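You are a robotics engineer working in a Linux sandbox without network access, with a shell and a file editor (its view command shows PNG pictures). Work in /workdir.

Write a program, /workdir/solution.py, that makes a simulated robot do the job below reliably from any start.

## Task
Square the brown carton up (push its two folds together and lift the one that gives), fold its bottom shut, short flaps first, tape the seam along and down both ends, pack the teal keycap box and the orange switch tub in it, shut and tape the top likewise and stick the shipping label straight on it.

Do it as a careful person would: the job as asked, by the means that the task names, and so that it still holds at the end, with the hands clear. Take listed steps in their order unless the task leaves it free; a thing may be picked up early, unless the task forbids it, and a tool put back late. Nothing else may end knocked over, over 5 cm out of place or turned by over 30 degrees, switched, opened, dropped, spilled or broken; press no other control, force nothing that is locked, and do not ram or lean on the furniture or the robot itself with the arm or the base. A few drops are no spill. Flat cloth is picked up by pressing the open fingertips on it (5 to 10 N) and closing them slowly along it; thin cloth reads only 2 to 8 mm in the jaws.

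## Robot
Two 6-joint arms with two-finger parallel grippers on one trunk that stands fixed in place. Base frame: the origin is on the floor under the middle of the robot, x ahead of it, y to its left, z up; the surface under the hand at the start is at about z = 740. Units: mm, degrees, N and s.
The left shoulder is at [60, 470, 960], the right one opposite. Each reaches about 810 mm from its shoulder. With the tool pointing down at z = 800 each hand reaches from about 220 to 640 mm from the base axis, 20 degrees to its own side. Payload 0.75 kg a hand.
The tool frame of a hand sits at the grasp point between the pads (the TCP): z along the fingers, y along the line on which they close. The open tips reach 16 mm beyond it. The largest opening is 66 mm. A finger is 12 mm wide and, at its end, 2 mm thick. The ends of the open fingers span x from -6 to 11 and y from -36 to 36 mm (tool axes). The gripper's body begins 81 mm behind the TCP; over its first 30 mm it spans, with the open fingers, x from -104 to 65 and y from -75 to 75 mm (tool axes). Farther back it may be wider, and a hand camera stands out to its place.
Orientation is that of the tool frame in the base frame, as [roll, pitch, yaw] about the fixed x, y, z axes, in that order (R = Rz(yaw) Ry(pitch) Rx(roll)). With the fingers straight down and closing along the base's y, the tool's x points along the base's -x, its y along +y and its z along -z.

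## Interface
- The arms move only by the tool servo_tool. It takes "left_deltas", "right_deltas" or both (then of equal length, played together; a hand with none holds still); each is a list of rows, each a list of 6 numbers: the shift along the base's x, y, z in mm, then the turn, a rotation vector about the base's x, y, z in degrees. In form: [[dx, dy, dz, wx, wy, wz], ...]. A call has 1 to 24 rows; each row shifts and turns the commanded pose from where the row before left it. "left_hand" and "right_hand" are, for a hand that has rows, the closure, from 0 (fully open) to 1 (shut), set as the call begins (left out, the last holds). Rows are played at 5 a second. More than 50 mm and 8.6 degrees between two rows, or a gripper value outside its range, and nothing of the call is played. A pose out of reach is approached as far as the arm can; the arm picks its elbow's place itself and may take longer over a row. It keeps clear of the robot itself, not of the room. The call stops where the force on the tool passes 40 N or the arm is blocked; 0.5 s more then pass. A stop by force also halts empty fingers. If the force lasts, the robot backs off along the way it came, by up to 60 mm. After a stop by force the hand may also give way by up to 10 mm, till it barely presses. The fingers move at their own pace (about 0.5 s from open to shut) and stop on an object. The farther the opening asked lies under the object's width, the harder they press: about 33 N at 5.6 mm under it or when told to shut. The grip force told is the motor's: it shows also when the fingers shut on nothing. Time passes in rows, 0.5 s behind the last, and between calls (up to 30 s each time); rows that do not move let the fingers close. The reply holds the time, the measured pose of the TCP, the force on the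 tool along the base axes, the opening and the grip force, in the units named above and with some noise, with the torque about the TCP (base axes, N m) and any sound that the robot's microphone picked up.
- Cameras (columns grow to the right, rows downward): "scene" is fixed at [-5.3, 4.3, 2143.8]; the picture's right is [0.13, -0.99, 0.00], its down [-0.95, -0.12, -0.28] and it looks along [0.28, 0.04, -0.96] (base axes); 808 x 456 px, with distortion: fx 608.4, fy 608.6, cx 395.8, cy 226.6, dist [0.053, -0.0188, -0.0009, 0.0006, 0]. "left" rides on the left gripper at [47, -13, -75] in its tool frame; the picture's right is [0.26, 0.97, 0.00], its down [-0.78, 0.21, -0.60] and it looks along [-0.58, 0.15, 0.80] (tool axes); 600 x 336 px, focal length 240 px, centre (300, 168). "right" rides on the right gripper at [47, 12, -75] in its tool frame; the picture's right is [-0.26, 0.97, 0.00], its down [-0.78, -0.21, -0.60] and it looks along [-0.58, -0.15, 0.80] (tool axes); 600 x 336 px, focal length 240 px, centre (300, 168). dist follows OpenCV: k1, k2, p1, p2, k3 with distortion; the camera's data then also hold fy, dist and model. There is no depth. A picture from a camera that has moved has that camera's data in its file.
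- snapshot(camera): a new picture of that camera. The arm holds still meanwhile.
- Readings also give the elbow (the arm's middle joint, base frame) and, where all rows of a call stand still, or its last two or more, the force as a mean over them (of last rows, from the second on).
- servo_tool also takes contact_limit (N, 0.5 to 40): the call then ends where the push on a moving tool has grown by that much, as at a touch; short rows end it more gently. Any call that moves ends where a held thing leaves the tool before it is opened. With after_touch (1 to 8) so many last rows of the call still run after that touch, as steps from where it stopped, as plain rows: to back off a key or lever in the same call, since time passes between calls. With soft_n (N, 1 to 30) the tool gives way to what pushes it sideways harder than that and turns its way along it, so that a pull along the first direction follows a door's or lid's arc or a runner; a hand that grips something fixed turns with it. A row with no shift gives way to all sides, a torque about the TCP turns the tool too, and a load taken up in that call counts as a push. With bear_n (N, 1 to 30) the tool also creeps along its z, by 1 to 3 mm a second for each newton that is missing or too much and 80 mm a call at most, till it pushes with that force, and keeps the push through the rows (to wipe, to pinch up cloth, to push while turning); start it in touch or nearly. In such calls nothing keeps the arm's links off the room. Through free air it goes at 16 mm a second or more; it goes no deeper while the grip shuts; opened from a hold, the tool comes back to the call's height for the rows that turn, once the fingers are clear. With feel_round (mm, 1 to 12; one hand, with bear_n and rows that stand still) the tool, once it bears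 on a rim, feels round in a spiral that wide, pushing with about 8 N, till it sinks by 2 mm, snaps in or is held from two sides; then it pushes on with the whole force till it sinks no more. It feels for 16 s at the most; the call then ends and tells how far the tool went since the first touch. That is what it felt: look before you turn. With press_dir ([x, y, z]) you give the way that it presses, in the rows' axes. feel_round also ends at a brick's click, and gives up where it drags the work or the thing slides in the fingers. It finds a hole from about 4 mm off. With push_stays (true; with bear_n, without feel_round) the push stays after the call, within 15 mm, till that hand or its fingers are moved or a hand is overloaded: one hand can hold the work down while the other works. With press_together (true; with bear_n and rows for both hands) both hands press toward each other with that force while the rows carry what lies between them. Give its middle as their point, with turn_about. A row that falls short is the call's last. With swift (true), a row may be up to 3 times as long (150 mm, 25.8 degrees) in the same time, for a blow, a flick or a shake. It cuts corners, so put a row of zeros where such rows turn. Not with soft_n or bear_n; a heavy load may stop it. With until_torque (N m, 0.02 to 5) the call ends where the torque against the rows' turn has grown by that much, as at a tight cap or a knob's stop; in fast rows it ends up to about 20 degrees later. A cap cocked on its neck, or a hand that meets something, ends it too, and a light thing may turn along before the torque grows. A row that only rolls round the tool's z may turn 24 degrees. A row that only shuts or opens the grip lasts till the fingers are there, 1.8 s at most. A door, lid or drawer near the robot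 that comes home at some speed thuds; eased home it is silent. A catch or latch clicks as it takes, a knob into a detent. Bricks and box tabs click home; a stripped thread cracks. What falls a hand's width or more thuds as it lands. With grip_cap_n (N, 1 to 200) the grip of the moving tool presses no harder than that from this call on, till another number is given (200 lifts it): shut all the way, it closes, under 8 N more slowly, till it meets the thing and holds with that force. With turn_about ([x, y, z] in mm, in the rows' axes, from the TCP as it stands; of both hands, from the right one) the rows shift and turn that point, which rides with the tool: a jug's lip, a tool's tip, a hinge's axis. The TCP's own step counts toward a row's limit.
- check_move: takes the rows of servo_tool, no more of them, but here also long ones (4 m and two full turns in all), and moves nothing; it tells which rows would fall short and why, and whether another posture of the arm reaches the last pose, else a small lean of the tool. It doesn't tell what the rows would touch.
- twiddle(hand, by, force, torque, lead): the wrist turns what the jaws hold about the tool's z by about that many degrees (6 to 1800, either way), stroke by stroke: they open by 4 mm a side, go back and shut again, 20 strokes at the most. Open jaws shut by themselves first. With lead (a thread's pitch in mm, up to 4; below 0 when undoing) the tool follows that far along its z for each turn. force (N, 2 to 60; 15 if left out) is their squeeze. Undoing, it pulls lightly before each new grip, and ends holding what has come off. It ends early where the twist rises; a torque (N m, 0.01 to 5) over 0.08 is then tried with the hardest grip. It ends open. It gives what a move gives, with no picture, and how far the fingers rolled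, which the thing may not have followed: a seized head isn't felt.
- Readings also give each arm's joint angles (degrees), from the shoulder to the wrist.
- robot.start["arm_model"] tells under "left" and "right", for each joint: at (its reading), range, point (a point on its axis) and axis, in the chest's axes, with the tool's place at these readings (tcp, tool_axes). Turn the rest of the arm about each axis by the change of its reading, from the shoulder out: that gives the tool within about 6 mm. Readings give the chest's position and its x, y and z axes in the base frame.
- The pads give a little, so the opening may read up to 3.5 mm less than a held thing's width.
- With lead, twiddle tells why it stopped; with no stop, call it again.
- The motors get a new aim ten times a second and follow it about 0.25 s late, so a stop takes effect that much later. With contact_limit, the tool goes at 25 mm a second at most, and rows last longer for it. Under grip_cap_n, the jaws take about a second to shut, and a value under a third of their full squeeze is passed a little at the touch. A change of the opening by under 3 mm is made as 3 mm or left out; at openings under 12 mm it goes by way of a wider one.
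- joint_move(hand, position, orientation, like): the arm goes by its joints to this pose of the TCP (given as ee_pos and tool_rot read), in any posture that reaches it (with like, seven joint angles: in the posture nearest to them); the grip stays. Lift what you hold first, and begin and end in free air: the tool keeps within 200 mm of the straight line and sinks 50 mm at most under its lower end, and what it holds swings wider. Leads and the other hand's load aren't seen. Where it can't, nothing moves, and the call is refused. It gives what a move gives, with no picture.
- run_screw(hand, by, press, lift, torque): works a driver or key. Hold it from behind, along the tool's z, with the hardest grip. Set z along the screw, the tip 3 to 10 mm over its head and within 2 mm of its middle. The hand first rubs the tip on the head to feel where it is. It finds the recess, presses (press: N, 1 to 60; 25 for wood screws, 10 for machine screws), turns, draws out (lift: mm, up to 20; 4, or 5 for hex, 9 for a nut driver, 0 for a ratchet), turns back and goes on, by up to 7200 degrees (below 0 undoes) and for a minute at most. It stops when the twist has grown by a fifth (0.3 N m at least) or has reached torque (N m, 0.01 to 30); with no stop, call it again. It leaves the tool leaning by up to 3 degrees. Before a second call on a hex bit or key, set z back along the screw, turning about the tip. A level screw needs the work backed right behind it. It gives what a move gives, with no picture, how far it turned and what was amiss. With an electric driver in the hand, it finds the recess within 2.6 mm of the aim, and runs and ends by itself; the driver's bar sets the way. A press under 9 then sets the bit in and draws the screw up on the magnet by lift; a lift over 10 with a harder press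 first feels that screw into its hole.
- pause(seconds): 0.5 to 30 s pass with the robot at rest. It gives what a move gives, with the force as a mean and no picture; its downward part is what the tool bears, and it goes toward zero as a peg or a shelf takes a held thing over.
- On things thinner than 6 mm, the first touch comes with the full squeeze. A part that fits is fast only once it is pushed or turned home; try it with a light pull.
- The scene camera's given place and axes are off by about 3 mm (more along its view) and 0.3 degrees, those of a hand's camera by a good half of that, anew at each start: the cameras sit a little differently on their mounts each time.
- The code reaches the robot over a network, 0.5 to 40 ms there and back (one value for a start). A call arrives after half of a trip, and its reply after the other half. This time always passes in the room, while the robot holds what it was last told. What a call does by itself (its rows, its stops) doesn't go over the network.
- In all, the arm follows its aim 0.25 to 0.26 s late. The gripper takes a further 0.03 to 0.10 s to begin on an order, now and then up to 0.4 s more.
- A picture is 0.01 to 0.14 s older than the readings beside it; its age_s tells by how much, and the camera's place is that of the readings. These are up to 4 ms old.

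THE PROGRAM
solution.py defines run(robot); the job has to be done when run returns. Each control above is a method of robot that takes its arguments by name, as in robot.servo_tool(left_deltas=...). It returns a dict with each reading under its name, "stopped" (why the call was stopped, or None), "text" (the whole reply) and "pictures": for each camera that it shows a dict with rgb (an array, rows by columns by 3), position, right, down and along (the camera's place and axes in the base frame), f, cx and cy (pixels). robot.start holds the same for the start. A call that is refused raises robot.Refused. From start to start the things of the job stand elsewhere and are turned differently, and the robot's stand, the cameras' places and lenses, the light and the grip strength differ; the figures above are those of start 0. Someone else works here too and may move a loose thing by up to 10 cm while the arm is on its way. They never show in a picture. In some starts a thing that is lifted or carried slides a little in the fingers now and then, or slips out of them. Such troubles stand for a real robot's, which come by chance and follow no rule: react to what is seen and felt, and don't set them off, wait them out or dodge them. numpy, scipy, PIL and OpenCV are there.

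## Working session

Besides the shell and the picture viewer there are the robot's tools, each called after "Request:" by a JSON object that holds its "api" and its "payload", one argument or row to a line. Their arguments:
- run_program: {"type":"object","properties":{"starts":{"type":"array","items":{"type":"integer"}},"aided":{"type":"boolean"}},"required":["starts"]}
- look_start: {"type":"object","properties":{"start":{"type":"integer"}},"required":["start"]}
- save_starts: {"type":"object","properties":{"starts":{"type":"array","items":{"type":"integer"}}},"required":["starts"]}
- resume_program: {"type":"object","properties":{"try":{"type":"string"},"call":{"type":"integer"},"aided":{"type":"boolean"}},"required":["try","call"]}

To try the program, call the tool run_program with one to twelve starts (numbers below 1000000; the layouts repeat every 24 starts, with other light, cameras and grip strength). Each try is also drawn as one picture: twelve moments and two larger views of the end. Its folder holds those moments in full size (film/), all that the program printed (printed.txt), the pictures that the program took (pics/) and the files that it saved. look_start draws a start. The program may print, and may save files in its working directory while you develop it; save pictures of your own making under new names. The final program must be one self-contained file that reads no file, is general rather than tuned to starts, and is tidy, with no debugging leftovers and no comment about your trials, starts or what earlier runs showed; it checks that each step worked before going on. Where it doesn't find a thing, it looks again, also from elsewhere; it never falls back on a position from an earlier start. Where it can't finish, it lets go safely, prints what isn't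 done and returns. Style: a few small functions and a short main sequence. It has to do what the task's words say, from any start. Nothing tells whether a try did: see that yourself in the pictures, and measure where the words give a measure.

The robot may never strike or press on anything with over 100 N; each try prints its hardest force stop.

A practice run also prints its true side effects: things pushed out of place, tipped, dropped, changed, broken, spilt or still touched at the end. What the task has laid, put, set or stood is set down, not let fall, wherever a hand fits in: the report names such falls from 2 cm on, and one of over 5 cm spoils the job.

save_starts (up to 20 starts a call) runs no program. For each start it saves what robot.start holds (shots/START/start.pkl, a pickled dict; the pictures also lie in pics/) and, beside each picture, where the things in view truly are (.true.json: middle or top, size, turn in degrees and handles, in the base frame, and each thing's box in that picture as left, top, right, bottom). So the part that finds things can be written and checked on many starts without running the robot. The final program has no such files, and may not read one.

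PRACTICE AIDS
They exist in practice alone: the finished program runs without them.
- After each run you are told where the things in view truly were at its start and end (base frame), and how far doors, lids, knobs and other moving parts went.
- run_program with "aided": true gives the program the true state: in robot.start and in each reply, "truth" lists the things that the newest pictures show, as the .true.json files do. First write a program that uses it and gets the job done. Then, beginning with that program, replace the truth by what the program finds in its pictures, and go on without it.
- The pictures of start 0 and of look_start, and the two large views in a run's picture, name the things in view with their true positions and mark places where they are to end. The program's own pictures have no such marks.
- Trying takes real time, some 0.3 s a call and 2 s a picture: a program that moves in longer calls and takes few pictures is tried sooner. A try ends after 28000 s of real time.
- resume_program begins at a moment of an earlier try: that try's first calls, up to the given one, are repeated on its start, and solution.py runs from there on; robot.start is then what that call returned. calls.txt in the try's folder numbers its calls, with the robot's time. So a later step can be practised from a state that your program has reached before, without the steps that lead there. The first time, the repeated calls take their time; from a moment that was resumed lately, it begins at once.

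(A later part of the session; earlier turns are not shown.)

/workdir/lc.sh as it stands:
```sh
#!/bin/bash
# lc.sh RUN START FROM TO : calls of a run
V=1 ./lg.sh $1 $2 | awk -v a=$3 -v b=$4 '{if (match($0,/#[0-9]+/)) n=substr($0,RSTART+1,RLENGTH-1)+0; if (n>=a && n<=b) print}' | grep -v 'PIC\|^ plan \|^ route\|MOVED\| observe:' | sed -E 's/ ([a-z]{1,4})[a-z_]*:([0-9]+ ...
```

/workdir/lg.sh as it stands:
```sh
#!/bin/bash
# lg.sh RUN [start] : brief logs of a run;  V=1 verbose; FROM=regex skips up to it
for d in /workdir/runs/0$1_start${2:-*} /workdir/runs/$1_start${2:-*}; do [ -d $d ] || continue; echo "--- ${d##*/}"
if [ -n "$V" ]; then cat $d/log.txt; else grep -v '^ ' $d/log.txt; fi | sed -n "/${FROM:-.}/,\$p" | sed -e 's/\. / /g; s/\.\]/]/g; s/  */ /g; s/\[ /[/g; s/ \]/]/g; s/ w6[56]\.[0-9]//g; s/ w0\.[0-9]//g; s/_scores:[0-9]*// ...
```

Request:
{"api": "run_program", "payload": {
  "starts": [2,3,4,5,6,8],
  "aided": true
}}

```text
start 2: the program ran to its end; ended at 508 s after 319 calls; force stops 0; side effects: none; picture: runs/079_start2/film.png
truly, at the start (base frame, mm): teal keycap box middle [480.0, 35.0, 756.0], turned -98.0 degrees; brown carton inside top [590.0, 319.0, 818.0], turned -174.0 degrees; orange switch tub middle [355.0, 76.0, 771.0], turned 87.0 degrees; shipping label middle [604.0, -105.0, 815.0], turned -90.0 degrees; brown carton back bottom flap middle [436.0, 347.0, 751.0], turned to 0.0 degrees (shut 90.0, open 0.0); blue tape gun middle [480.0, 489.0, 769.0], turned 10.0 degrees; brown carton back top flap middle [454.0, 180.0, 751.0], turned to 0.0 degrees (shut 90.0, open 0.0); brown carton back wall middle [445.0, 264.0, 751.0], turned to 178.0 degrees (shut 90.0, open 0.0); label feeder middle [637.0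, -105.0, 777.0], turned -90.0 degrees; brown carton front bottom flap middle [585.0, 363.0, 742.0], turned to 0.0 degrees (shut 90.0, open 0.0); brown carton left bottom flap middle [615.0, 363.0, 748.0], turned to 0.0 degrees (shut 90.0, open 0.0); brown carton left wall middle [624.0, 283.0, 748.0], turned to 2.0 degrees (shut 90.0, open 0.0); brown carton front top flap middle [603.0, 197.0, 742.0], turned to 0.0 degrees (shut 90.0, open 0.0); brown carton left top flap middle [633.0, 204.0, 748.0], turned to 0.0 degrees (shut 90.0, open 0.0)
truly, at the end (base frame, mm): brown carton middle [359.0, 232.0, 861.0], turned -81.0 degrees; teal keycap box middle [416.0, -338.0, 756.0], turned 1.0 degrees; brown carton inside top [434.0, 245.0, 901.0], turned -81.0 degrees; orange switch tub middle [580.0, -334.0, 771.0], turned 40.0 degrees; shipping label middle [604.0, -105.0, 815.0], turned -90.0 degrees; brown carton right bottom flap middle [452.0, 136.0, 941.0], turned to -0.1 degrees (shut 90.0, open 0.0); brown carton front bottom flap middle [359.0, 232.0, 945.0], turned to 0.5 degrees (shut 90.0, open 0.0); brown carton left bottom flap middle [423.0, 309.0, 904.0], turned to 88.5 degrees (shut 90.0, open 0.0); brown carton back bottom flap middle [510.0, 250.0, 945.0], turned to 1.3 degrees (shut 90.0, open 0.0); brown carton left wall middle [418.0, 347.0, 861.0], turned to 87.4 degrees (shut 90.0, open 0.0); brown carton right wall middle [452.0, 136.0, 861.0], turned to 87.4 degrees (shut 90.0, open 0.0); brown carton back wall middle [511.0, 250.0, 861.0], turned to 92.6 degrees (shut 90.0, open 0.0); brown carton left top flap middle [418.0, 347.0, 782.0], turned to -0.3 degrees (shut 90.0, open 0.0); brown carton right top flap middle [452.0, 136.0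, 782.0], turned to 0.6 degrees (shut 90.0, open 0.0); blue tape gun middle [480.0, 489.0, 769.0], turned 10.0 degrees; brown carton front top flap middle [359.0, 232.0, 778.0], turned to 0.0 degrees (shut 90.0, open 0.0)
truly, parts that move: brown carton back bottom flap turns from 90 (shut) to 0 (open) degrees: 0 at the start, -2 to 3.5 on the way, 1.3 at the end; brown carton back top flap turns from 90 (shut) to 0 (open) degrees: 0 at the start, -0.2 to 5.1 on the way, 0.8 at the end; brown carton back wall turns from 90 (shut) to 0 (open) degrees: 178 at the start, 87.9 to 178 on the way, 92.6 at the end; brown carton front bottom flap turns from 90 (shut) to 0 (open) degrees: 0 at the start, -3.5 to 0.5 on the way, 0.5 at the end; brown carton left bottom flap turns from 90 (shut) to 0 (open) degrees: 0 at the start, 0 to 113 on the way, 88.5 at the end; brown carton left wall turns from 90 (shut) to 0 (open) degrees: 2 at the start, 2 to 92.1 on the way, 87.4 at the end; brown carton front top flap turns from 90 (shut) to 0 (open) degrees: 0 at the start, -2.6 to 1.4 on the way, 0 at the end; brown carton left top flap turns from 90 (shut) to 0 (open) degrees: 0 at the start, -0.3 to 0 on the way, -0.3 at the end
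the switch tub is not in the fingers: trying again
a flap is stuck: trying again
the right hand cannot get to where it is needed: trying again
the right hand cannot get to where it is needed: trying again

start 3: the program ran to its end; ended at 389 s after 249 calls; force stops 0; side effects: none; picture: runs/079_start3/film.png
truly, at the start (base frame, mm): teal keycap box middle [319.0, -69.0, 756.0], turned -81.0 degrees; brown carton inside top [390.0, 281.0, 818.0], turned -114.0 degrees; orange switch tub middle [424.0, -154.0, 771.0], turned -77.0 degrees; shipping label middle [599.0, 20.0, 815.0], turned -110.0 degrees; brown carton left bottom flap middle [366.0, 325.0, 748.0], turned to 0.0 degrees (shut 90.0, open 0.0); brown carton left wall middle [439.0, 292.0, 748.0], turned to 2.0 degrees (shut 90.0, open 0.0); brown carton front bottom flap middle [350.0, 299.0, 742.0], turned to 0.0 degrees (shut 90.0, open 0.0); brown carton left top flap middle [512.0, 260.0, 748.0], turned to 0.0 degrees (shut 90.0, open 0.0); blue tape gun middle [448.0, 527.0, 769.0], turned 15.0 degrees; brown carton front top flap middle [503.0, 231.0, 742.0], turned to 0.0 degrees (shut 90.0, open 0.0); brown carton right wall middle [353.0, 100.0, 744.0], turned to 2.0 degrees (shut 90.0, open 0.0); brown carton back bottom flap middle [289.0, 162.0, 751.0], turned to 0.0 degrees (shut 90.0, open 0.0); brown carton back wall middle [366.0, 128.0, 751.0], turned to 178.0 degrees (shut 90.0, open 0.0); brown carton back top flap middle [442.0, 94.0, 751.0], turned to 0.0 degrees (shut 90.0, open 0.0); label feeder middle [630.0, 9.0, 777.0], turned -110.0 degrees
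truly, at the end (base frame, mm): brown carton middle [337.0, 273.0, 861.0], turned -95.0 degrees; teal keycap box middle [368.0, -333.0, 756.0], turned -90.0 degrees; brown carton inside top [413.0, 266.0, 901.0], turned -95.0 degrees; orange switch tub middle [510.0, -338.0, 771.0], turned -94.0 degrees; shipping label middle [599.0, 20.0, 815.0], turned -110.0 degrees; brown carton right bottom flap middle [403.0, 154.0, 941.0], turned to -1.6 degrees (shut 90.0, open 0.0); brown carton front bottom flap middle [335.0, 273.0, 945.0], turned to -2.3 degrees (shut 90.0, open 0.0); brown carton left bottom flap middle [417.0, 334.0, 921.0], turned to 61.7 degrees (shut 90.0, open 0.0); brown carton right wall middle [403.0, 155.0, 861.0], turned to 86.0 degrees (shut 90.0, open 0.0); brown carton back bottom flap middle [489.0, 249.0, 945.0], turned to -1.3 degrees (shut 90.0, open 0.0); brown carton left wall middle [422.0, 368.0, 861.0], turned to 86.0 degrees (shut 90.0, open 0.0); brown carton back wall middle [489.0, 249.0, 861.0], turned to 94.0 degrees (shut 90.0, open 0.0); brown carton right top flap middle [403.0, 155.0, 782.0], turned to -0.1 degrees (shut 90.0, open 0.0); brown carton left top flap middle [422.0, 368.0, 782.0], turned to 0.0 degrees (shut 90.0, open 0.0)
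truly, parts that move: brown carton left bottom flap turns from 90 (shut) to 0 (open) degrees: 0 at the start, 0 to 109.8 on the way, 61.7 at the end; brown carton left wall turns from 90 (shut) to 0 (open) degrees: 2 at the start, 2 to 93 on the way, 86 at the end; brown carton front bottom flap turns from 90 (shut) to 0 (open) degrees: 0 at the start, -3.8 to 0.1 on the way, -2.3 at the end; brown carton left top flap turns from 90 (shut) to 0 (open) degrees: 0 at the start, 0 to 0 on the way, 0 at the end; brown carton front top flap turns from 90 (shut) to 0 (open) degrees: 0 at the start, 0 to 1.8 on the way, 1 at the end; brown carton right wall turns from 90 (shut) to 0 (open) degrees: 2 at the start, 2 to 93 on the way, 86 at the end; brown carton back bottom flap turns from 90 (shut) to 0 (open) degrees: 0 at the start, -2.7 to 0 on the way, -1.3 at the end; brown carton back wall turns from 90 (shut) to 0 (open) degrees: 178 at the start, 87 to 178 on the way, 94 at the end
a flap is stuck: trying again
the right hand cannot get to where it is needed: trying again
the right hand cannot get to where it is needed: trying again

start 4: the program ran to its end; ended at 1326 s after 741 calls; force stops 0; side effects: none; picture: runs/079_start4/film.png
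truly, at the start (base frame, mm): teal keycap box middle [411.0, -232.0, 756.0], turned -144.0 degrees; brown carton inside top [414.0, 258.0, 818.0], turned -54.0 degrees; orange switch tub middle [457.0, -50.0, 771.0], turned 177.0 degrees; shipping label middle [634.0, -122.0, 815.0], turned -101.0 degrees; brown carton left bottom flap middle [363.0, 259.0, 748.0], turned to 0.0 degrees (shut 90.0, open 0.0); brown carton left wall middle [428.0, 306.0, 748.0], turned to 2.0 degrees (shut 90.0, open 0.0); brown carton front bottom flap middle [378.0, 232.0, 742.0], turned to 0.0 degrees (shut 90.0, open 0.0); brown carton left top flap middle [493.0, 353.0, 748.0], turned to 0.0 degrees (shut 90.0, open 0.0); brown carton front top flap middle [513.0, 331.0, 742.0], turned to 0.0 degrees (shut 90.0, open 0.0); brown carton back bottom flap middle [466.0, 111.0, 751.0], turned to 0.0 degrees (shut 90.0, open 0.0); brown carton back wall middle [534.0, 160.0, 751.0], turned to 178.0 degrees (shut 90.0, open 0.0); brown carton back top flap middle [602.0, 209.0, 751.0], turned to 0.0 degrees (shut 90.0, open 0.0); blue tape gun middle [504.0, 537.0, 769.0], turned 11.0 degrees
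truly, at the end (base frame, mm): brown carton middle [355.0, 80.0, 861.0], turned -149.0 degrees; teal keycap box middle [418.0, -339.0, 756.0], turned 179.0 degrees; orange switch tub middle [580.0, -340.0, 771.0], turned 135.0 degrees; shipping label middle [634.0, -122.0, 815.0], turned -101.0 degrees; brown carton front bottom flap middle [371.0, 54.0, 930.0], turned to 53.1 degrees (shut 90.0, open 0.0); brown carton back bottom flap middle [413.0, -29.0, 930.0], turned to 53.1 degrees (shut 90.0, open 0.0); brown carton right bottom flap middle [334.0, -24.0, 904.0], turned to 88.8 degrees (shut 90.0, open 0.0); brown carton left bottom flap middle [450.0, 49.0, 904.0], turned to 88.8 degrees (shut 90.0, open 0.0); brown carton back wall middle [428.0, -55.0, 861.0], turned to 92.6 degrees (shut 90.0, open 0.0); brown carton right wall middle [300.0, -42.0, 861.0], turned to 87.4 degrees (shut 90.0, open 0.0); brown carton left wall middle [484.0, 67.0, 861.0], turned to 87.4 degrees (shut 90.0, open 0.0)
truly, parts that move: brown carton left bottom flap turns from 90 (shut) to 0 (open) degrees: 0 at the start, 0 to 116.3 on the way, 88.8 at the end; brown carton left wall turns from 90 (shut) to 0 (open) degrees: 2 at the start, 2 to 94.1 on the way, 87.4 at the end; brown carton front bottom flap turns from 90 (shut) to 0 (open) degrees: 0 at the start, -3.9 to 90.3 on the way, 53.1 at the end; brown carton left top flap turns from 90 (shut) to 0 (open) degrees: 0 at the start, 0 to 0.5 on the way, 0.2 at the end; brown carton front top flap turns from 90 (shut) to 0 (open) degrees: 0 at the start, -1.9 to 7.6 on the way, 1.8 at the end; brown carton back bottom flap turns from 90 (shut) to 0 (open) degrees: 0 at the start, -2 to 90.3 on the way, 53.1 at the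 end; brown carton back wall turns from 90 (shut) to 0 (open) degrees: 178 at the start, 85.9 to 178 on the way, 92.6 at the end; brown carton back top flap turns from 90 (shut) to 0 (open) degrees: 0 at the start, -4.8 to 4.3 on the way, 0.7 at the end
a flap is stuck: trying again
a flap is stuck: trying again
a flap is stuck: trying again
the tape does not catch on the carton: trying again
the tape does not catch on the carton: trying again
the tape does not catch on the carton: trying again

start 5: the program ran to its end; ended at 414 s after 267 calls; force stops 0; side effects: none; picture: runs/079_start5/film.png
truly, at the start (base frame, mm): teal keycap box middle [340.0, -69.0, 756.0], turned 139.0 degrees; brown carton inside top [442.0, 386.0, 818.0], turned -120.0 degrees; orange switch tub middle [363.0, 65.0, 771.0], turned 155.0 degrees; shipping label middle [546.0, 20.0, 815.0], turned -103.0 degrees; brown carton left bottom flap middle [422.0, 433.0, 748.0], turned to 0.0 degrees (shut 90.0, open 0.0); brown carton front bottom flap middle [404.0, 409.0, 742.0], turned to 0.0 degrees (shut 90.0, open 0.0); brown carton right wall middle [385.0, 211.0, 744.0], turned to 2.0 degrees (shut 90.0, open 0.0); brown carton left wall middle [491.0, 392.0, 748.0], turned to 2.0 degrees (shut 90.0, open 0.0); brown carton right top flap middle [454.0, 171.0, 744.0], turned to -0.0 degrees (shut 90.0, open 0.0); brown carton right bottom flap middle [316.0, 252.0, 744.0], turned to -0.0 degrees (shut 90.0, open 0.0); brown carton back bottom flap middle [328.0, 280.0, 751.0], turned to 0.0 degrees (shut 90.0, open 0.0); blue tape gun middle [438.0, 599.0, 769.0], turned 14.0 degrees; brown carton back wall middle [400.0, 237.0, 751.0], turned to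 178.0 degrees (shut 90.0, open 0.0); brown carton back top flap middle [472.0, 195.0, 751.0], turned to 0.0 degrees (shut 90.0, open 0.0); label feeder middle [578.0, 13.0, 777.0], turned -103.0 degrees; brown carton left top flap middle [560.0, 352.0, 748.0], turned to 0.0 degrees (shut 90.0, open 0.0)
truly, at the end (base frame, mm): brown carton middle [300.0, 276.0, 861.0], turned -101.0 degrees; teal keycap box middle [314.0, -320.0, 756.0], turned 0.0 degrees; brown carton inside top [376.0, 262.0, 901.0], turned -101.0 degrees; orange switch tub middle [474.0, -342.0, 771.0], turned 113.0 degrees; shipping label middle [546.0, 20.0, 815.0], turned -103.0 degrees; brown carton right bottom flap middle [355.0, 153.0, 941.0], turned to 1.4 degrees (shut 90.0, open 0.0); brown carton left bottom flap middle [387.0, 328.0, 919.0], turned to 66.1 degrees (shut 90.0, open 0.0); brown carton front bottom flap middle [299.0, 276.0, 945.0], turned to -1.4 degrees (shut 90.0, open 0.0); brown carton left wall middle [395.0, 362.0, 861.0], turned to 86.7 degrees (shut 90.0, open 0.0); brown carton back bottom flap middle [448.0, 239.0, 945.0], turned to 1.5 degrees (shut 90.0, open 0.0); brown carton right wall middle [355.0, 152.0, 861.0], turned to 86.7 degrees (shut 90.0, open 0.0); brown carton back wall middle [449.0, 239.0, 861.0], turned to 93.3 degrees (shut 90.0, open 0.0); brown carton left top flap middle [395.0, 362.0, 782.0], turned to 0.0 degrees (shut 90.0, open 0.0); brown carton right top flap middle [355.0, 152.0, 782.0], turned to 0.1 degrees (shut 90.0, open 0.0); blue tape gun middle [438.0, 599.0, 769.0], turned 14.0 degrees
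truly, parts that move: brown carton left bottom flap turns from 90 (shut) to 0 (open) degrees: 0 at the start, 0 to 100.9 on the way, 66.1 at the end; brown carton front bottom flap turns from 90 (shut) to 0 (open) degrees: 0 at the start, -3.9 to 0.1 on the way, -1.4 at the end; brown carton right wall turns from 90 (shut) to 0 (open) degrees: 2 at the start, 2 to 92.9 on the way, 86.7 at the end; brown carton left wall turns from 90 (shut) to 0 (open) degrees: 2 at the start, 2 to 92.9 on the way, 86.7 at the end; brown carton right top flap turns from 90 (shut) to 0 (open) degrees: -0 at the start, -0.1 to 0.1 on the way, 0.1 at the end; brown carton right bottom flap turns from 90 (shut) to 0 (open) degrees: -0 at the start, -4.4 to 12.4 on the way, 1.4 at the end; brown carton back bottom flap turns from 90 (shut) to 0 (open) degrees: 0 at the start, -1 to 11.8 on the way, 1.5 at the end; brown carton back wall turns from 90 (shut) to 0 (open) degrees: 178 at the start, 87.1 to 178 on the way, 93.3 at the end
a flap is stuck: trying again
the right hand cannot get to where it is needed: trying again
the right hand cannot get to where it is needed: trying again

start 6: the program ran to its end; ended at 1419 s after 675 calls; force stops 0; side effects: none; picture: runs/079_start6/film.png
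truly, at the start (base frame, mm): teal keycap box middle [399.0, -127.0, 756.0], turned -76.0 degrees; brown carton inside top [302.0, 359.0, 818.0], turned -73.0 degrees; orange switch tub middle [393.0, 6.0, 771.0], turned -75.0 degrees; shipping label middle [556.0, 65.0, 815.0], turned -102.0 degrees; brown carton right bottom flap middle [317.0, 175.0, 744.0], turned to -0.0 degrees (shut 90.0, open 0.0); brown carton back bottom flap middle [304.0, 203.0, 751.0], turned to 0.0 degrees (shut 90.0, open 0.0); brown carton back wall middle [384.0, 228.0, 751.0], turned to 178.0 degrees (shut 90.0, open 0.0); brown carton left top flap middle [407.0, 423.0, 748.0], turned to 0.0 degrees (shut 90.0, open 0.0); brown carton front top flap middle [419.0, 396.0, 742.0], turned to 0.0 degrees (shut 90.0, open 0.0); brown carton left wall middle [330.0, 399.0, 748.0], turned to 2.0 degrees (shut 90.0, open 0.0); label feeder middle [589.0, 58.0, 777.0], turned -102.0 degrees; brown carton back top flap middle [464.0, 253.0, 751.0], turned to 0.0 degrees (shut 90.0, open 0.0); blue tape gun middle [419.0, 613.0, 769.0], turned 11.0 degrees; brown carton left bottom flap middle [254.0, 376.0, 748.0], turned to 0.0 degrees (shut 90.0, open 0.0); brown carton front bottom flap middle [259.0, 346.0, 742.0], turned to 0.0 degrees (shut 90.0, open 0.0); carton leaflet middle [757.0, 372.0, 873.0], turned -94.0 degrees
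truly, at the end (base frame, mm): brown carton middle [259.0, 120.0, 861.0], turned -143.0 degrees; teal keycap box middle [318.0, -323.0, 756.0], turned 180.0 degrees; brown carton inside top [306.0, 59.0, 901.0], turned -143.0 degrees; orange switch tub middle [481.0, -341.0, 771.0], turned -119.0 degrees; shipping label middle [556.0, 65.0, 815.0], turned -102.0 degrees; brown carton back bottom flap middle [339.0, 5.0, 943.0], turned to 21.8 degrees (shut 90.0, open 0.0); brown carton left bottom flap middle [358.0, 101.0, 912.0], turned to 76.4 degrees (shut 90.0, open 0.0); brown carton right bottom flap middle [249.0, 14.0, 904.0], turned to 88.5 degrees (shut 90.0, open 0.0); brown carton back wall middle [347.0, -6.0, 861.0], turned to 92.6 degrees (shut 90.0, open 0.0); brown carton front bottom flap middle [259.0, 121.0, 945.0], turned to -1.3 degrees (shut 90.0, open 0.0); brown carton right wall middle [218.0, -8.0, 861.0], turned to 87.4 degrees (shut 90.0, open 0.0); brown carton left wall middle [388.0, 122.0, 861.0], turned to 87.4 degrees (shut 90.0, open 0.0); brown carton back top flap middle [348.0, -7.0, 778.0], turned to -1.0 degrees (shut 90.0, open 0.0); brown carton right top flap middle [218.0, -8.0, 782.0], turned to 0.3 degrees (shut 90.0, open 0.0); brown carton left top flap middle [388.0, 122.0, 782.0], turned to -0.1 degrees (shut 90.0, open 0.0); brown carton front top flap middle [260.0, 119.0, 778.0], turned to 1.8 degrees (shut 90.0, open 0.0)
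truly, parts that move: brown carton right bottom flap turns from 90 (shut) to 0 (open) degrees: -0 at the start, -0.2 to 127.1 on the way, 88.5 at the end; brown carton back bottom flap turns from 90 (shut) to 0 (open) degrees: 0 at the start, -2.5 to 46.3 on the way, 21.8 at the end; brown carton back wall turns from 90 (shut) to 0 (open) degrees: 178 at the start, 87.2 to 178 on the way, 92.6 at the end; brown carton left top flap turns from 90 (shut) to 0 (open) degrees: 0 at the start, -0.2 to 0.5 on the way, -0.1 at the end; brown carton front top flap turns from 90 (shut) to 0 (open) degrees: 0 at the start, -1.4 to 4.5 on the way, 1.8 at the end; brown carton left wall turns from 90 (shut) to 0 (open) degrees: 2 at the start, 2 to 92.8 on the way, 87.4 at the end; brown carton back top flap turns from 90 (shut) to 0 (open) degrees: 0 at the start, -2.4 to 2.6 on the way, -1 at the end; brown carton left bottom flap turns from 90 (shut) to 0 (open) degrees: 0 at the start, 0 to 117 on the way, 76.4 at the end
a flap is stuck: trying again
a flap is stuck: trying again
a flap is stuck: trying again

start 8: the program did not end by itself; ended at 383 s after 236 calls; force stops 0; side effects: none; picture: runs/079_start8/film.png
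truly, at the start (base frame, mm): brown carton middle [399.0, 152.0, 742.0], turned 14.0 degrees; teal keycap box middle [301.0, -158.0, 756.0], turned 91.0 degrees; brown carton inside top [409.0, 113.0, 818.0], turned 14.0 degrees; orange switch tub middle [465.0, -48.0, 771.0], turned -63.0 degrees; shipping label middle [580.0, -97.0, 815.0], turned -91.0 degrees; brown carton left top flap middle [351.0, 222.0, 748.0], turned to 0.0 degrees (shut 90.0, open 0.0); brown carton left wall middle [370.0, 145.0, 748.0], turned to 2.0 degrees (shut 90.0, open 0.0); brown carton front top flap middle [380.0, 233.0, 742.0], turned to 0.0 degrees (shut 90.0, open 0.0); brown carton left bottom flap middle [389.0, 67.0, 748.0], turned to 0.0 degrees (shut 90.0, open 0.0); brown carton front bottom flap middle [419.0, 70.0, 742.0], turned to 0.0 degrees (shut 90.0, open 0.0); brown carton back top flap middle [525.0, 269.0, 751.0], turned to 0.0 degrees (shut 90.0, open 0.0); brown carton back wall middle [545.0, 187.0, 751.0], turned to 178.0 degrees (shut 90.0, open 0.0); brown carton back bottom flap middle [565.0, 106.0, 751.0], turned to 0.0 degrees (shut 90.0, open 0.0); brown carton right bottom flap middle [593.0, 117.0, 744.0], turned to -0.0 degrees (shut 90.0, open 0.0); label feeder middle [613.0, -97.0, 777.0], turned -91.0 degrees; sticker roll middle [366.0, -450.0, 752.0], turned 90.0 degrees
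truly, at the end (base frame, mm): brown carton middle [294.0, 267.0, 861.0], turned -91.0 degrees; teal keycap box middle [358.0, -347.0, 756.0], turned 1.0 degrees; brown carton inside top [370.0, 266.0, 901.0], turned -91.0 degrees; orange switch tub middle [520.0, -347.0, 771.0], turned -81.0 degrees; shipping label middle [580.0, -97.0, 815.0], turned -91.0 degrees; brown carton front bottom flap middle [293.0, 267.0, 945.0], turned to -1.3 degrees (shut 90.0, open 0.0); brown carton left bottom flap middle [370.0, 331.0, 903.0], turned to 89.8 degrees (shut 90.0, open 0.0); brown carton back bottom flap middle [446.0, 258.0, 945.0], turned to 1.3 degrees (shut 90.0, open 0.0); brown carton right bottom flap middle [369.0, 159.0, 941.0], turned to 5.1 degrees (shut 90.0, open 0.0); brown carton left wall middle [372.0, 370.0, 861.0], turned to 87.4 degrees (shut 90.0, open 0.0); brown carton back wall middle [447.0, 258.0, 861.0], turned to 92.6 degrees (shut 90.0, open 0.0); brown carton right wall middle [369.0, 156.0, 861.0], turned to 87.4 degrees (shut 90.0, open 0.0); brown carton left top flap middle [372.0, 369.0, 782.0], turned to 0.3 degrees (shut 90.0, open 0.0); brown carton front top flap middle [293.0, 267.0, 778.0], turned to -0.9 degrees (shut 90.0, open 0.0); brown carton right top flap middle [368.0, 156.0, 782.0], turned to -0.0 degrees (shut 90.0, open 0.0); brown carton back top flap middle [446.0, 258.0, 778.0], turned to 1.4 degrees (shut 90.0, open 0.0)
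truly, parts that move: brown carton left top flap turns from 90 (shut) to 0 (open) degrees: 0 at the start, 0 to 0.5 on the way, 0.3 at the end; brown carton left wall turns from 90 (shut) to 0 (open) degrees: 2 at the start, 2 to 92.9 on the way, 87.4 at the end; brown carton front top flap turns from 90 (shut) to 0 (open) degrees: 0 at the start, -1.7 to 2.3 on the way, -0.9 at the end; brown carton left bottom flap turns from 90 (shut) to 0 (open) degrees: 0 at the start, 0 to 116.5 on the way, 89.8 at the end; brown carton front bottom flap turns from 90 (shut) to 0 (open) degrees: 0 at the start, -3.4 to 0.1 on the way, -1.3 at the end; brown carton back top flap turns from 90 (shut) to 0 (open) degrees: 0 at the start, -0.5 to 2.8 on the way, 1.4 at the end; brown carton back wall turns from 90 (shut) to 0 (open) degrees: 178 at the start, 87.1 to 178 on the way, 92.6 at the end; brown carton back bottom flap turns from 90 (shut) to 0 (open) degrees: 0 at the start, -2.9 to 2.4 on the way, 1.3 at the end
a flap is stuck: trying again
a flap is stuck: trying again
```

```bash
cd /workdir; ./lg.sh 79 | grep '^---\|^TROUBLE\|^CRASH\|^tape\|^label\|^inside\|^==' | sed 's/ t [0-9]* cpu [0-9]*//; s/call //; s/np.int64//g' | awk '/^==/{printf "%s ", $2 ":" $3; next} {print}' | cut -c1-260
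```

```text
--- 079_start2
survey:69 TROUBLE set_aside the switch tub is not in the fingers #97 [('carry', 1166), ('check_grip', 1121)]
clear_table:148 square_up:242 stand_up:258 TROUBLE fold_flaps a flap is stuck #266 [('tuck_short_flaps', 1606), ('push_flaps', 1531)]
TROUBLE fold_flaps the right hand cannot get to where it is needed #292 [('fold_flaps', 2099), ('tuck_short_flaps', 1606)]
TROUBLE fold_flaps the right hand cannot get to where it is needed #302 [('fold_flaps', 2099), ('tuck_short_flaps', 1606)]
TROUBLE fold_flaps the right hand cannot get to where it is needed #312 [('fold_flaps', 2099), ('tuck_short_flaps', 1606)]
TROUBLE run the right hand cannot get to where it is needed #316 [('fold_flaps', 2099), ('tuck_short_flaps', 1606)]
--- 079_start3
survey:69 clear_table:111 square_up:189 stand_up:206 TROUBLE fold_flaps a flap is stuck #214 [('tuck_short_flaps', 1606), ('push_flaps', 1531)]
TROUBLE fold_flaps the right hand cannot get to where it is needed #222 [('fold_flaps', 2099), ('tuck_short_flaps', 1606)]
TROUBLE fold_flaps the right hand cannot get to where it is needed #232 [('fold_flaps', 2099), ('tuck_short_flaps', 1606)]
TROUBLE fold_flaps the right hand cannot get to where it is needed #242 [('fold_flaps', 2099), ('tuck_short_flaps', 1606)]
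TROUBLE run the right hand cannot get to where it is needed #246 [('fold_flaps', 2099), ('tuck_short_flaps', 1606)]
--- 079_start4
survey:69 clear_table:110 square_up:191 stand_up:207 TROUBLE fold_flaps a flap is stuck #215 [('tuck_short_flaps', 1606), ('push_flaps', 1531)]
TROUBLE fold_flaps a flap is stuck #271 [('fold_long_flaps', 1622), ('start_long_flaps', 1586)]
TROUBLE fold_flaps a flap is stuck #312 [('fold_long_flaps', 1622), ('start_long_flaps', 1586)]
fold_flaps:428 TROUBLE tape_seam the tape does not catch on the carton #487 [('tape_seam', 1889), ('run_tape', 1839)]
TROUBLE tape_seam the tape does not catch on the carton #559 [('tape_seam', 1889), ('run_tape', 1839)]
TROUBLE tape_seam the tape does not catch on the carton #664 [('tape_seam', 1889), ('run_tape', 1839)]
TROUBLE tape_seam the carton does not go where it is to be taped #734 [('tape_seam', 1882), ('swivel', 1653)]
TROUBLE run the carton does not go where it is to be taped #738 [('tape_seam', 1882), ('swivel', 1653)]
--- 079_start5
survey:69 clear_table:113 square_up:191 stand_up:208 TROUBLE fold_flaps a flap is stuck #216 [('tuck_short_flaps', 1606), ('push_flaps', 1531)]
TROUBLE fold_flaps the right hand cannot get to where it is needed #240 [('fold_flaps', 2099), ('tuck_short_flaps', 1606)]
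TROUBLE fold_flaps the right hand cannot get to where it is needed #250 [('fold_flaps', 2099), ('tuck_short_flaps', 1606)]
TROUBLE fold_flaps the right hand cannot get to where it is needed #260 [('fold_flaps', 2099), ('tuck_short_flaps', 1606)]
TROUBLE run the right hand cannot get to where it is needed #264 [('fold_flaps', 2099), ('tuck_short_flaps', 1606)]
--- 079_start6
survey:69 clear_table:113 square_up:213 stand_up:229 TROUBLE fold_flaps a flap is stuck #237 [('tuck_short_flaps', 1606), ('push_flaps', 1531)]
TROUBLE fold_flaps a flap is stuck #336 [('fold_long_flaps', 1622), ('start_long_flaps', 1586)]
TROUBLE fold_flaps a flap is stuck #502 [('fold_long_flaps', 1622), ('start_long_flaps', 1586)]
TROUBLE fold_flaps a flap is stuck #669 [('fold_long_flaps', 1622), ('start_long_flaps', 1586)]
TROUBLE run a flap is stuck #672 [('fold_long_flaps', 1622), ('start_long_flaps', 1586)]
--- 079_start8
survey:69 clear_table:110 square_up:187 stand_up:204 TROUBLE fold_flaps a flap is stuck #212 [('tuck_short_flaps', 1606), ('push_flaps', 1531)]
TROUBLE fold_flaps a flap is stuck #228 [('tuck_short_flaps', 1606), ('push_flaps', 1531)]
```

```bash
cd /workdir; W=175 ./lc.sh 79 3 204 222; W=175 ./lc.sh 79 4 205 235; echo; W=175 ./lc.sh 75 3 210 226; tail -3 runs/079_start8/log.txt | cut -c1-200; cat runs/079_start8/printed.txt; free -m
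```

```text
carton #205 P34 q0.25 [398 160 70 12 34 -2 0 -3] 
 #206 stag2216 bw=99 lbf=31 lw=80 rw=80
== stand_up call 206 t 300 cpu 36
 #207 push1529 l[397 272 1029] e[1 1 2] F[-5 2 0] bw=99 lbf=31 lw=80 rw=80
 #208 push1529 r[380 5 1024] e[-2 -1 -2] F[0 0 2] bw=99 lbf=31 lw=80 rw=80
 #209 push1530 l[394 270 976] e[-2 0 0] F[0 0 2] r[382 6 976] e[-1 -2 0] F[1 0 3] bw=99 lbf=31 lw=80 rw=80
 #210 push1531 l[389 249 958] e[1 2 2] F[2 2 3] r[390 44 973] e[-5 0 -1] F[-4 -11 -1] bw=96 lbf=43 lw=83 rbf=6 rw=83
 #211 push1531 l[388 242 939] e[4 5 0] F[1 4 5] r[398 75 958] e[-8 3 4] F[-5 -16 2] bw=87 lbf=71 lw=92 rbf=14 rw=92
 #212 push1531 l[385 234 919] e[2 1 0] F[0 0 4] r[399 88 928] e[-11 5 -3] F[-5 -12 0] bw=92 lbf=84 lw=87 rw=87
 #213 push1531 l[384 235 902] e[1 -2 2] F[1 -3 3] r[399 92 912] e[-11 8 7] F[2 3 10] bw=92 lbf=96 lw=87 rbf=3 rw=87
 #214 push1531 l[386 242 884] e[-1 -6 1] F[0 -6 2] r[397 84 911] e[-8 13 29] F[3 7 12] bw=90 lbf=109 lw=89 rbf=-6 rw=89
TROUBLE fold_flaps a flap is stuck #214 [('tuck_short_flaps', 1606), ('push_flaps', 1531)]
 #215 with1044 l[411 258 946] e[-3 -2 0] F[-1 0 -2] bw=87 lbf=64 lw=93 rbf=-14 rw=93
 #216 with1044 r[365 56 962] e[2 -1 -2] F[5 11 0] bw=93 lbf=60 lw=86 rw=86
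 #217 view1001 l[367 337 1149] e[-3 0 -1] F[0 0 -2] bw=94 lbf=61 lw=86 rw=86
 #218 view1001 r[361 -51 1123] e[2 0 2] F[0 0 2] bw=94 lbf=61 lw=86 rw=86
 #219 view1001 bw=94 lbf=61 lw=86 rw=86
carton #222 P37 q0.31 [416 260 86 5 64 -3 -2 -3] 
plan tuck1606 r -999
TROUBLE fold_flaps the right hand cannot get to where it is needed #222 [('fold_flaps', 2099), ('tuck_short_flaps', 1606)]
carton #206 P36 q0.32 [419 160 87 12 28 -2 0 -4] 
 #207 stag2216 bw=101 lbf=26 lw=78 rw=78
== stand_up call 207 t 304 cpu 39
 #208 push1529 l[388 280 1026] e[-1 2 0] F[2 0 2] bw=101 lbf=26 lw=78 rw=78
 #209 push1529 r[447 10 1024] e[-1 0 -2] F[1 1 3] bw=101 lbf=26 lw=78 rw=78
 #210 push1530 l[389 279 974] e[0 2 0] F[1 0 2] r[448 10 975] e[0 -1 -1] F[2 1 3] bw=101 lbf=26 lw=78 rw=78
 #211 push1531 l[389 252 958] e[1 3 0] F[0 1 3] r[446 50 973] e[-4 2 -1] F[-7 -13 -1] bw=95 lbf=41 lw=84 rbf=6 rw=84
 #212 push1531 l[391 244 938] e[4 8 -1] F[1 3 5] r[447 81 957] e[-4 2 2] F[-7 -18 0] bw=87 lbf=68 lw=92 rbf=22 rw=92
 #213 push1531 l[391 238 918] e[5 8 0] F[1 2 5] r[449 96 941] e[-4 6 10] F[-2 -5 6] bw=87 lbf=91 lw=92 rbf=55 rw=92
 #214 push1531 l[390 237 898] e[3 4 1] F[0 -2 5] r[445 100 917] e[-8 9 12] F[4 4 8] bw=89 ftf=3 lbf=111 lw=90 rbf=98 rw=90
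 #215 push1531 l[391 239 894] e[3 -6 14] F[1 -6 20] r[442 93 904] e[-10 16 21] F[8 19 6] bw=89 lbf=116 lw=90 rbf=123 rw=90
TROUBLE fold_flaps a flap is stuck #215 [('tuck_short_flaps', 1606), ('push_flaps', 1531)]
 #216 with1044 l[410 278 948] e[0 2 -1] F[0 0 -4] bw=92 lbf=76 lw=87 rbf=127 rw=87
 #217 with1044 r[415 55 954] e[0 -1 -2] F[6 10 0] bw=92 lbf=62 lw=87 rbf=106 rw=87
 #218 view1001 l[391 340 1150] e[0 2 0] F[0 -1 -2] bw=92 lbf=62 lw=87 rbf=106 rw=87
 #219 view1001 r[376 -52 1124] e[-3 -1 2] F[1 2 3] bw=92 lbf=62 lw=87 rbf=106 rw=87
 #220 view1001 bw=92 lbf=62 lw=87 rbf=106 rw=87
carton #223 P39 q0.30 [419 155 90 2 62 -2 -2 -4] true [419 154 90 2 62 -1 107 -1]
 #224 push1529 l[409 250 1017] e[-1 1 1] F[1 0 1] bw=92 lbf=62 lw=87 rbf=106 rw=87
 #225 push1529 r[426 1 1021] e[0 0 -2] F[0 0 2] bw=92 lbf=62 lw=87 rbf=106 rw=87
 #226 push1530 l[410 249 965] e[0 2 0] F[0 0 2] r[427 4 974] e[0 1 0] F[1 1 2] bw=92 lbf=62 lw=87 rbf=106 rw=87
 #227 push1531 l[409 233 942] e[-1 2 -1] F[0 0 2] r[418 45 972] e[-8 5 0] F[-7 -9 -2] bw=92 lbf=62 lw=87 rbf=106 rw=87
 #228 push1531 l[410 227 927] e[-1 2 0] F[0 0 5] r[415 78 950] e[-11 7 -3] F[-7 -12 -2] bw=92 lbf=78 lw=87 rbf=95 rw=87
 #229 push1531 l[411 226 912] e[0 3 1] F[0 0 7] r[420 87 926] e[-6 3 -4] F[-8 -11 0] bw=92 lbf=98 lw=87 rbf=81 rw=87
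 #230 push1531 l[411 229 898] e[1 1 4] F[0 -2 8] r[422 87 903] e[-4 3 0] F[1 2 4] bw=92 lbf=116 lw=87 rbf=107 rw=87
 #231 push1531 l[413 229 899] e[3 -9 18] F[2 -6 22] r[422 82 899] e[-4 11 19] F[7 17 6] btf=3 bw=92 lbf=115 lw=87 rbf=114 rw=87
 #232 push1532 btf=3 bw=92 lbf=115 lw=87 rbf=114 rw=87
 #233 push1532 l[409 235 1004] e[-1 1 -1] F[0 -1 -4] r[425 75 1000] e[-1 1 -5] F[0 -1 -4] bw=92 lbf=66 lw=87 rbf=90 rw=87
 #234 view1001 l[391 334 1149] e[0 2 -1] F[0 0 -2] bw=92 lbf=66 lw=87 rbf=90 rw=87
 #235 view1001 r[378 -55 1119] e[-1 1 -2] F[8 9 4] bw=92 lbf=66 lw=87 rbf=90 rw=87

carton #211 P34 q0.26 [393 158 78 10 33 0 0 -3] true [394 159 77 8 32 -3 0 -1]
 #212 stag2055 bw=99 lbf=31 lw=80 rw=80
== stand_up call 212 t 308 cpu 38
 #213 push1446 l[402 268 1026] e[-2 3 0] F[-1 0 1] bw=99 lbf=31 lw=80 rw=80
 #214 push1446 r[375 6 1022] e[-1 -2 -3] F[0 -1 2] bw=99 lbf=31 lw=80 rw=80
 #215 push1448 l[401 265 976] e[-2 2 1] F[1 0 2] r[376 7 973] e[1 -3 -3] F[0 0 2] bw=99 lbf=31 lw=80 rw=80
 #216 push1449 l[401 242 953] e[2 1 73] F[2 3 5] r[381 55 969] e[-8 -17 88] F[-6 -12 0] bw=96 fbf=-3 lbf=48 lw=83 rbf=11 rw=83
 #217 push1449 l[401 235 926] e[3 -6 45] F[1 3 9] r[379 94 944] e[-10 22 63] F[-3 -11 4] bw=92 lbf=83 lw=87 rbf=46 rw=87
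 #218 push1449 l[400 236 896] e[2 -5 15] F[0 -1 5] r[377 100 921] e[-12 28 40] F[4 9 11] bw=92 lbf=113 lw=87 rbf=84 rw=87
 #219 push1449 l[400 244 883] e[2 3 3] F[0 -3 6] r[373 91 901] e[-17 19 20] F[6 15 8] bw=93 lbf=131 lw=86 rbf=125 rw=86
 #220 push1450 bw=93 lbf=131 lw=86 rbf=125 rw=86
 #221 push1451 l[397 235 1006] e[0 -1 -1] F[0 0 -4] r[388 79 1002] e[-2 1 -5] F[-5 -8 -3] bw=92 lbf=70 lw=87 rbf=88 rw=87
 #234 PIC 44 scene
 #235 PIC 45 left
 #236 PIC 46 right
a flap is stuck: trying again
a flap is stuck: trying again
               total        used        free      shared  buff/cache   available
Mem:            3984         295        3745          13         135        3688
Swap:              0           0           0
```

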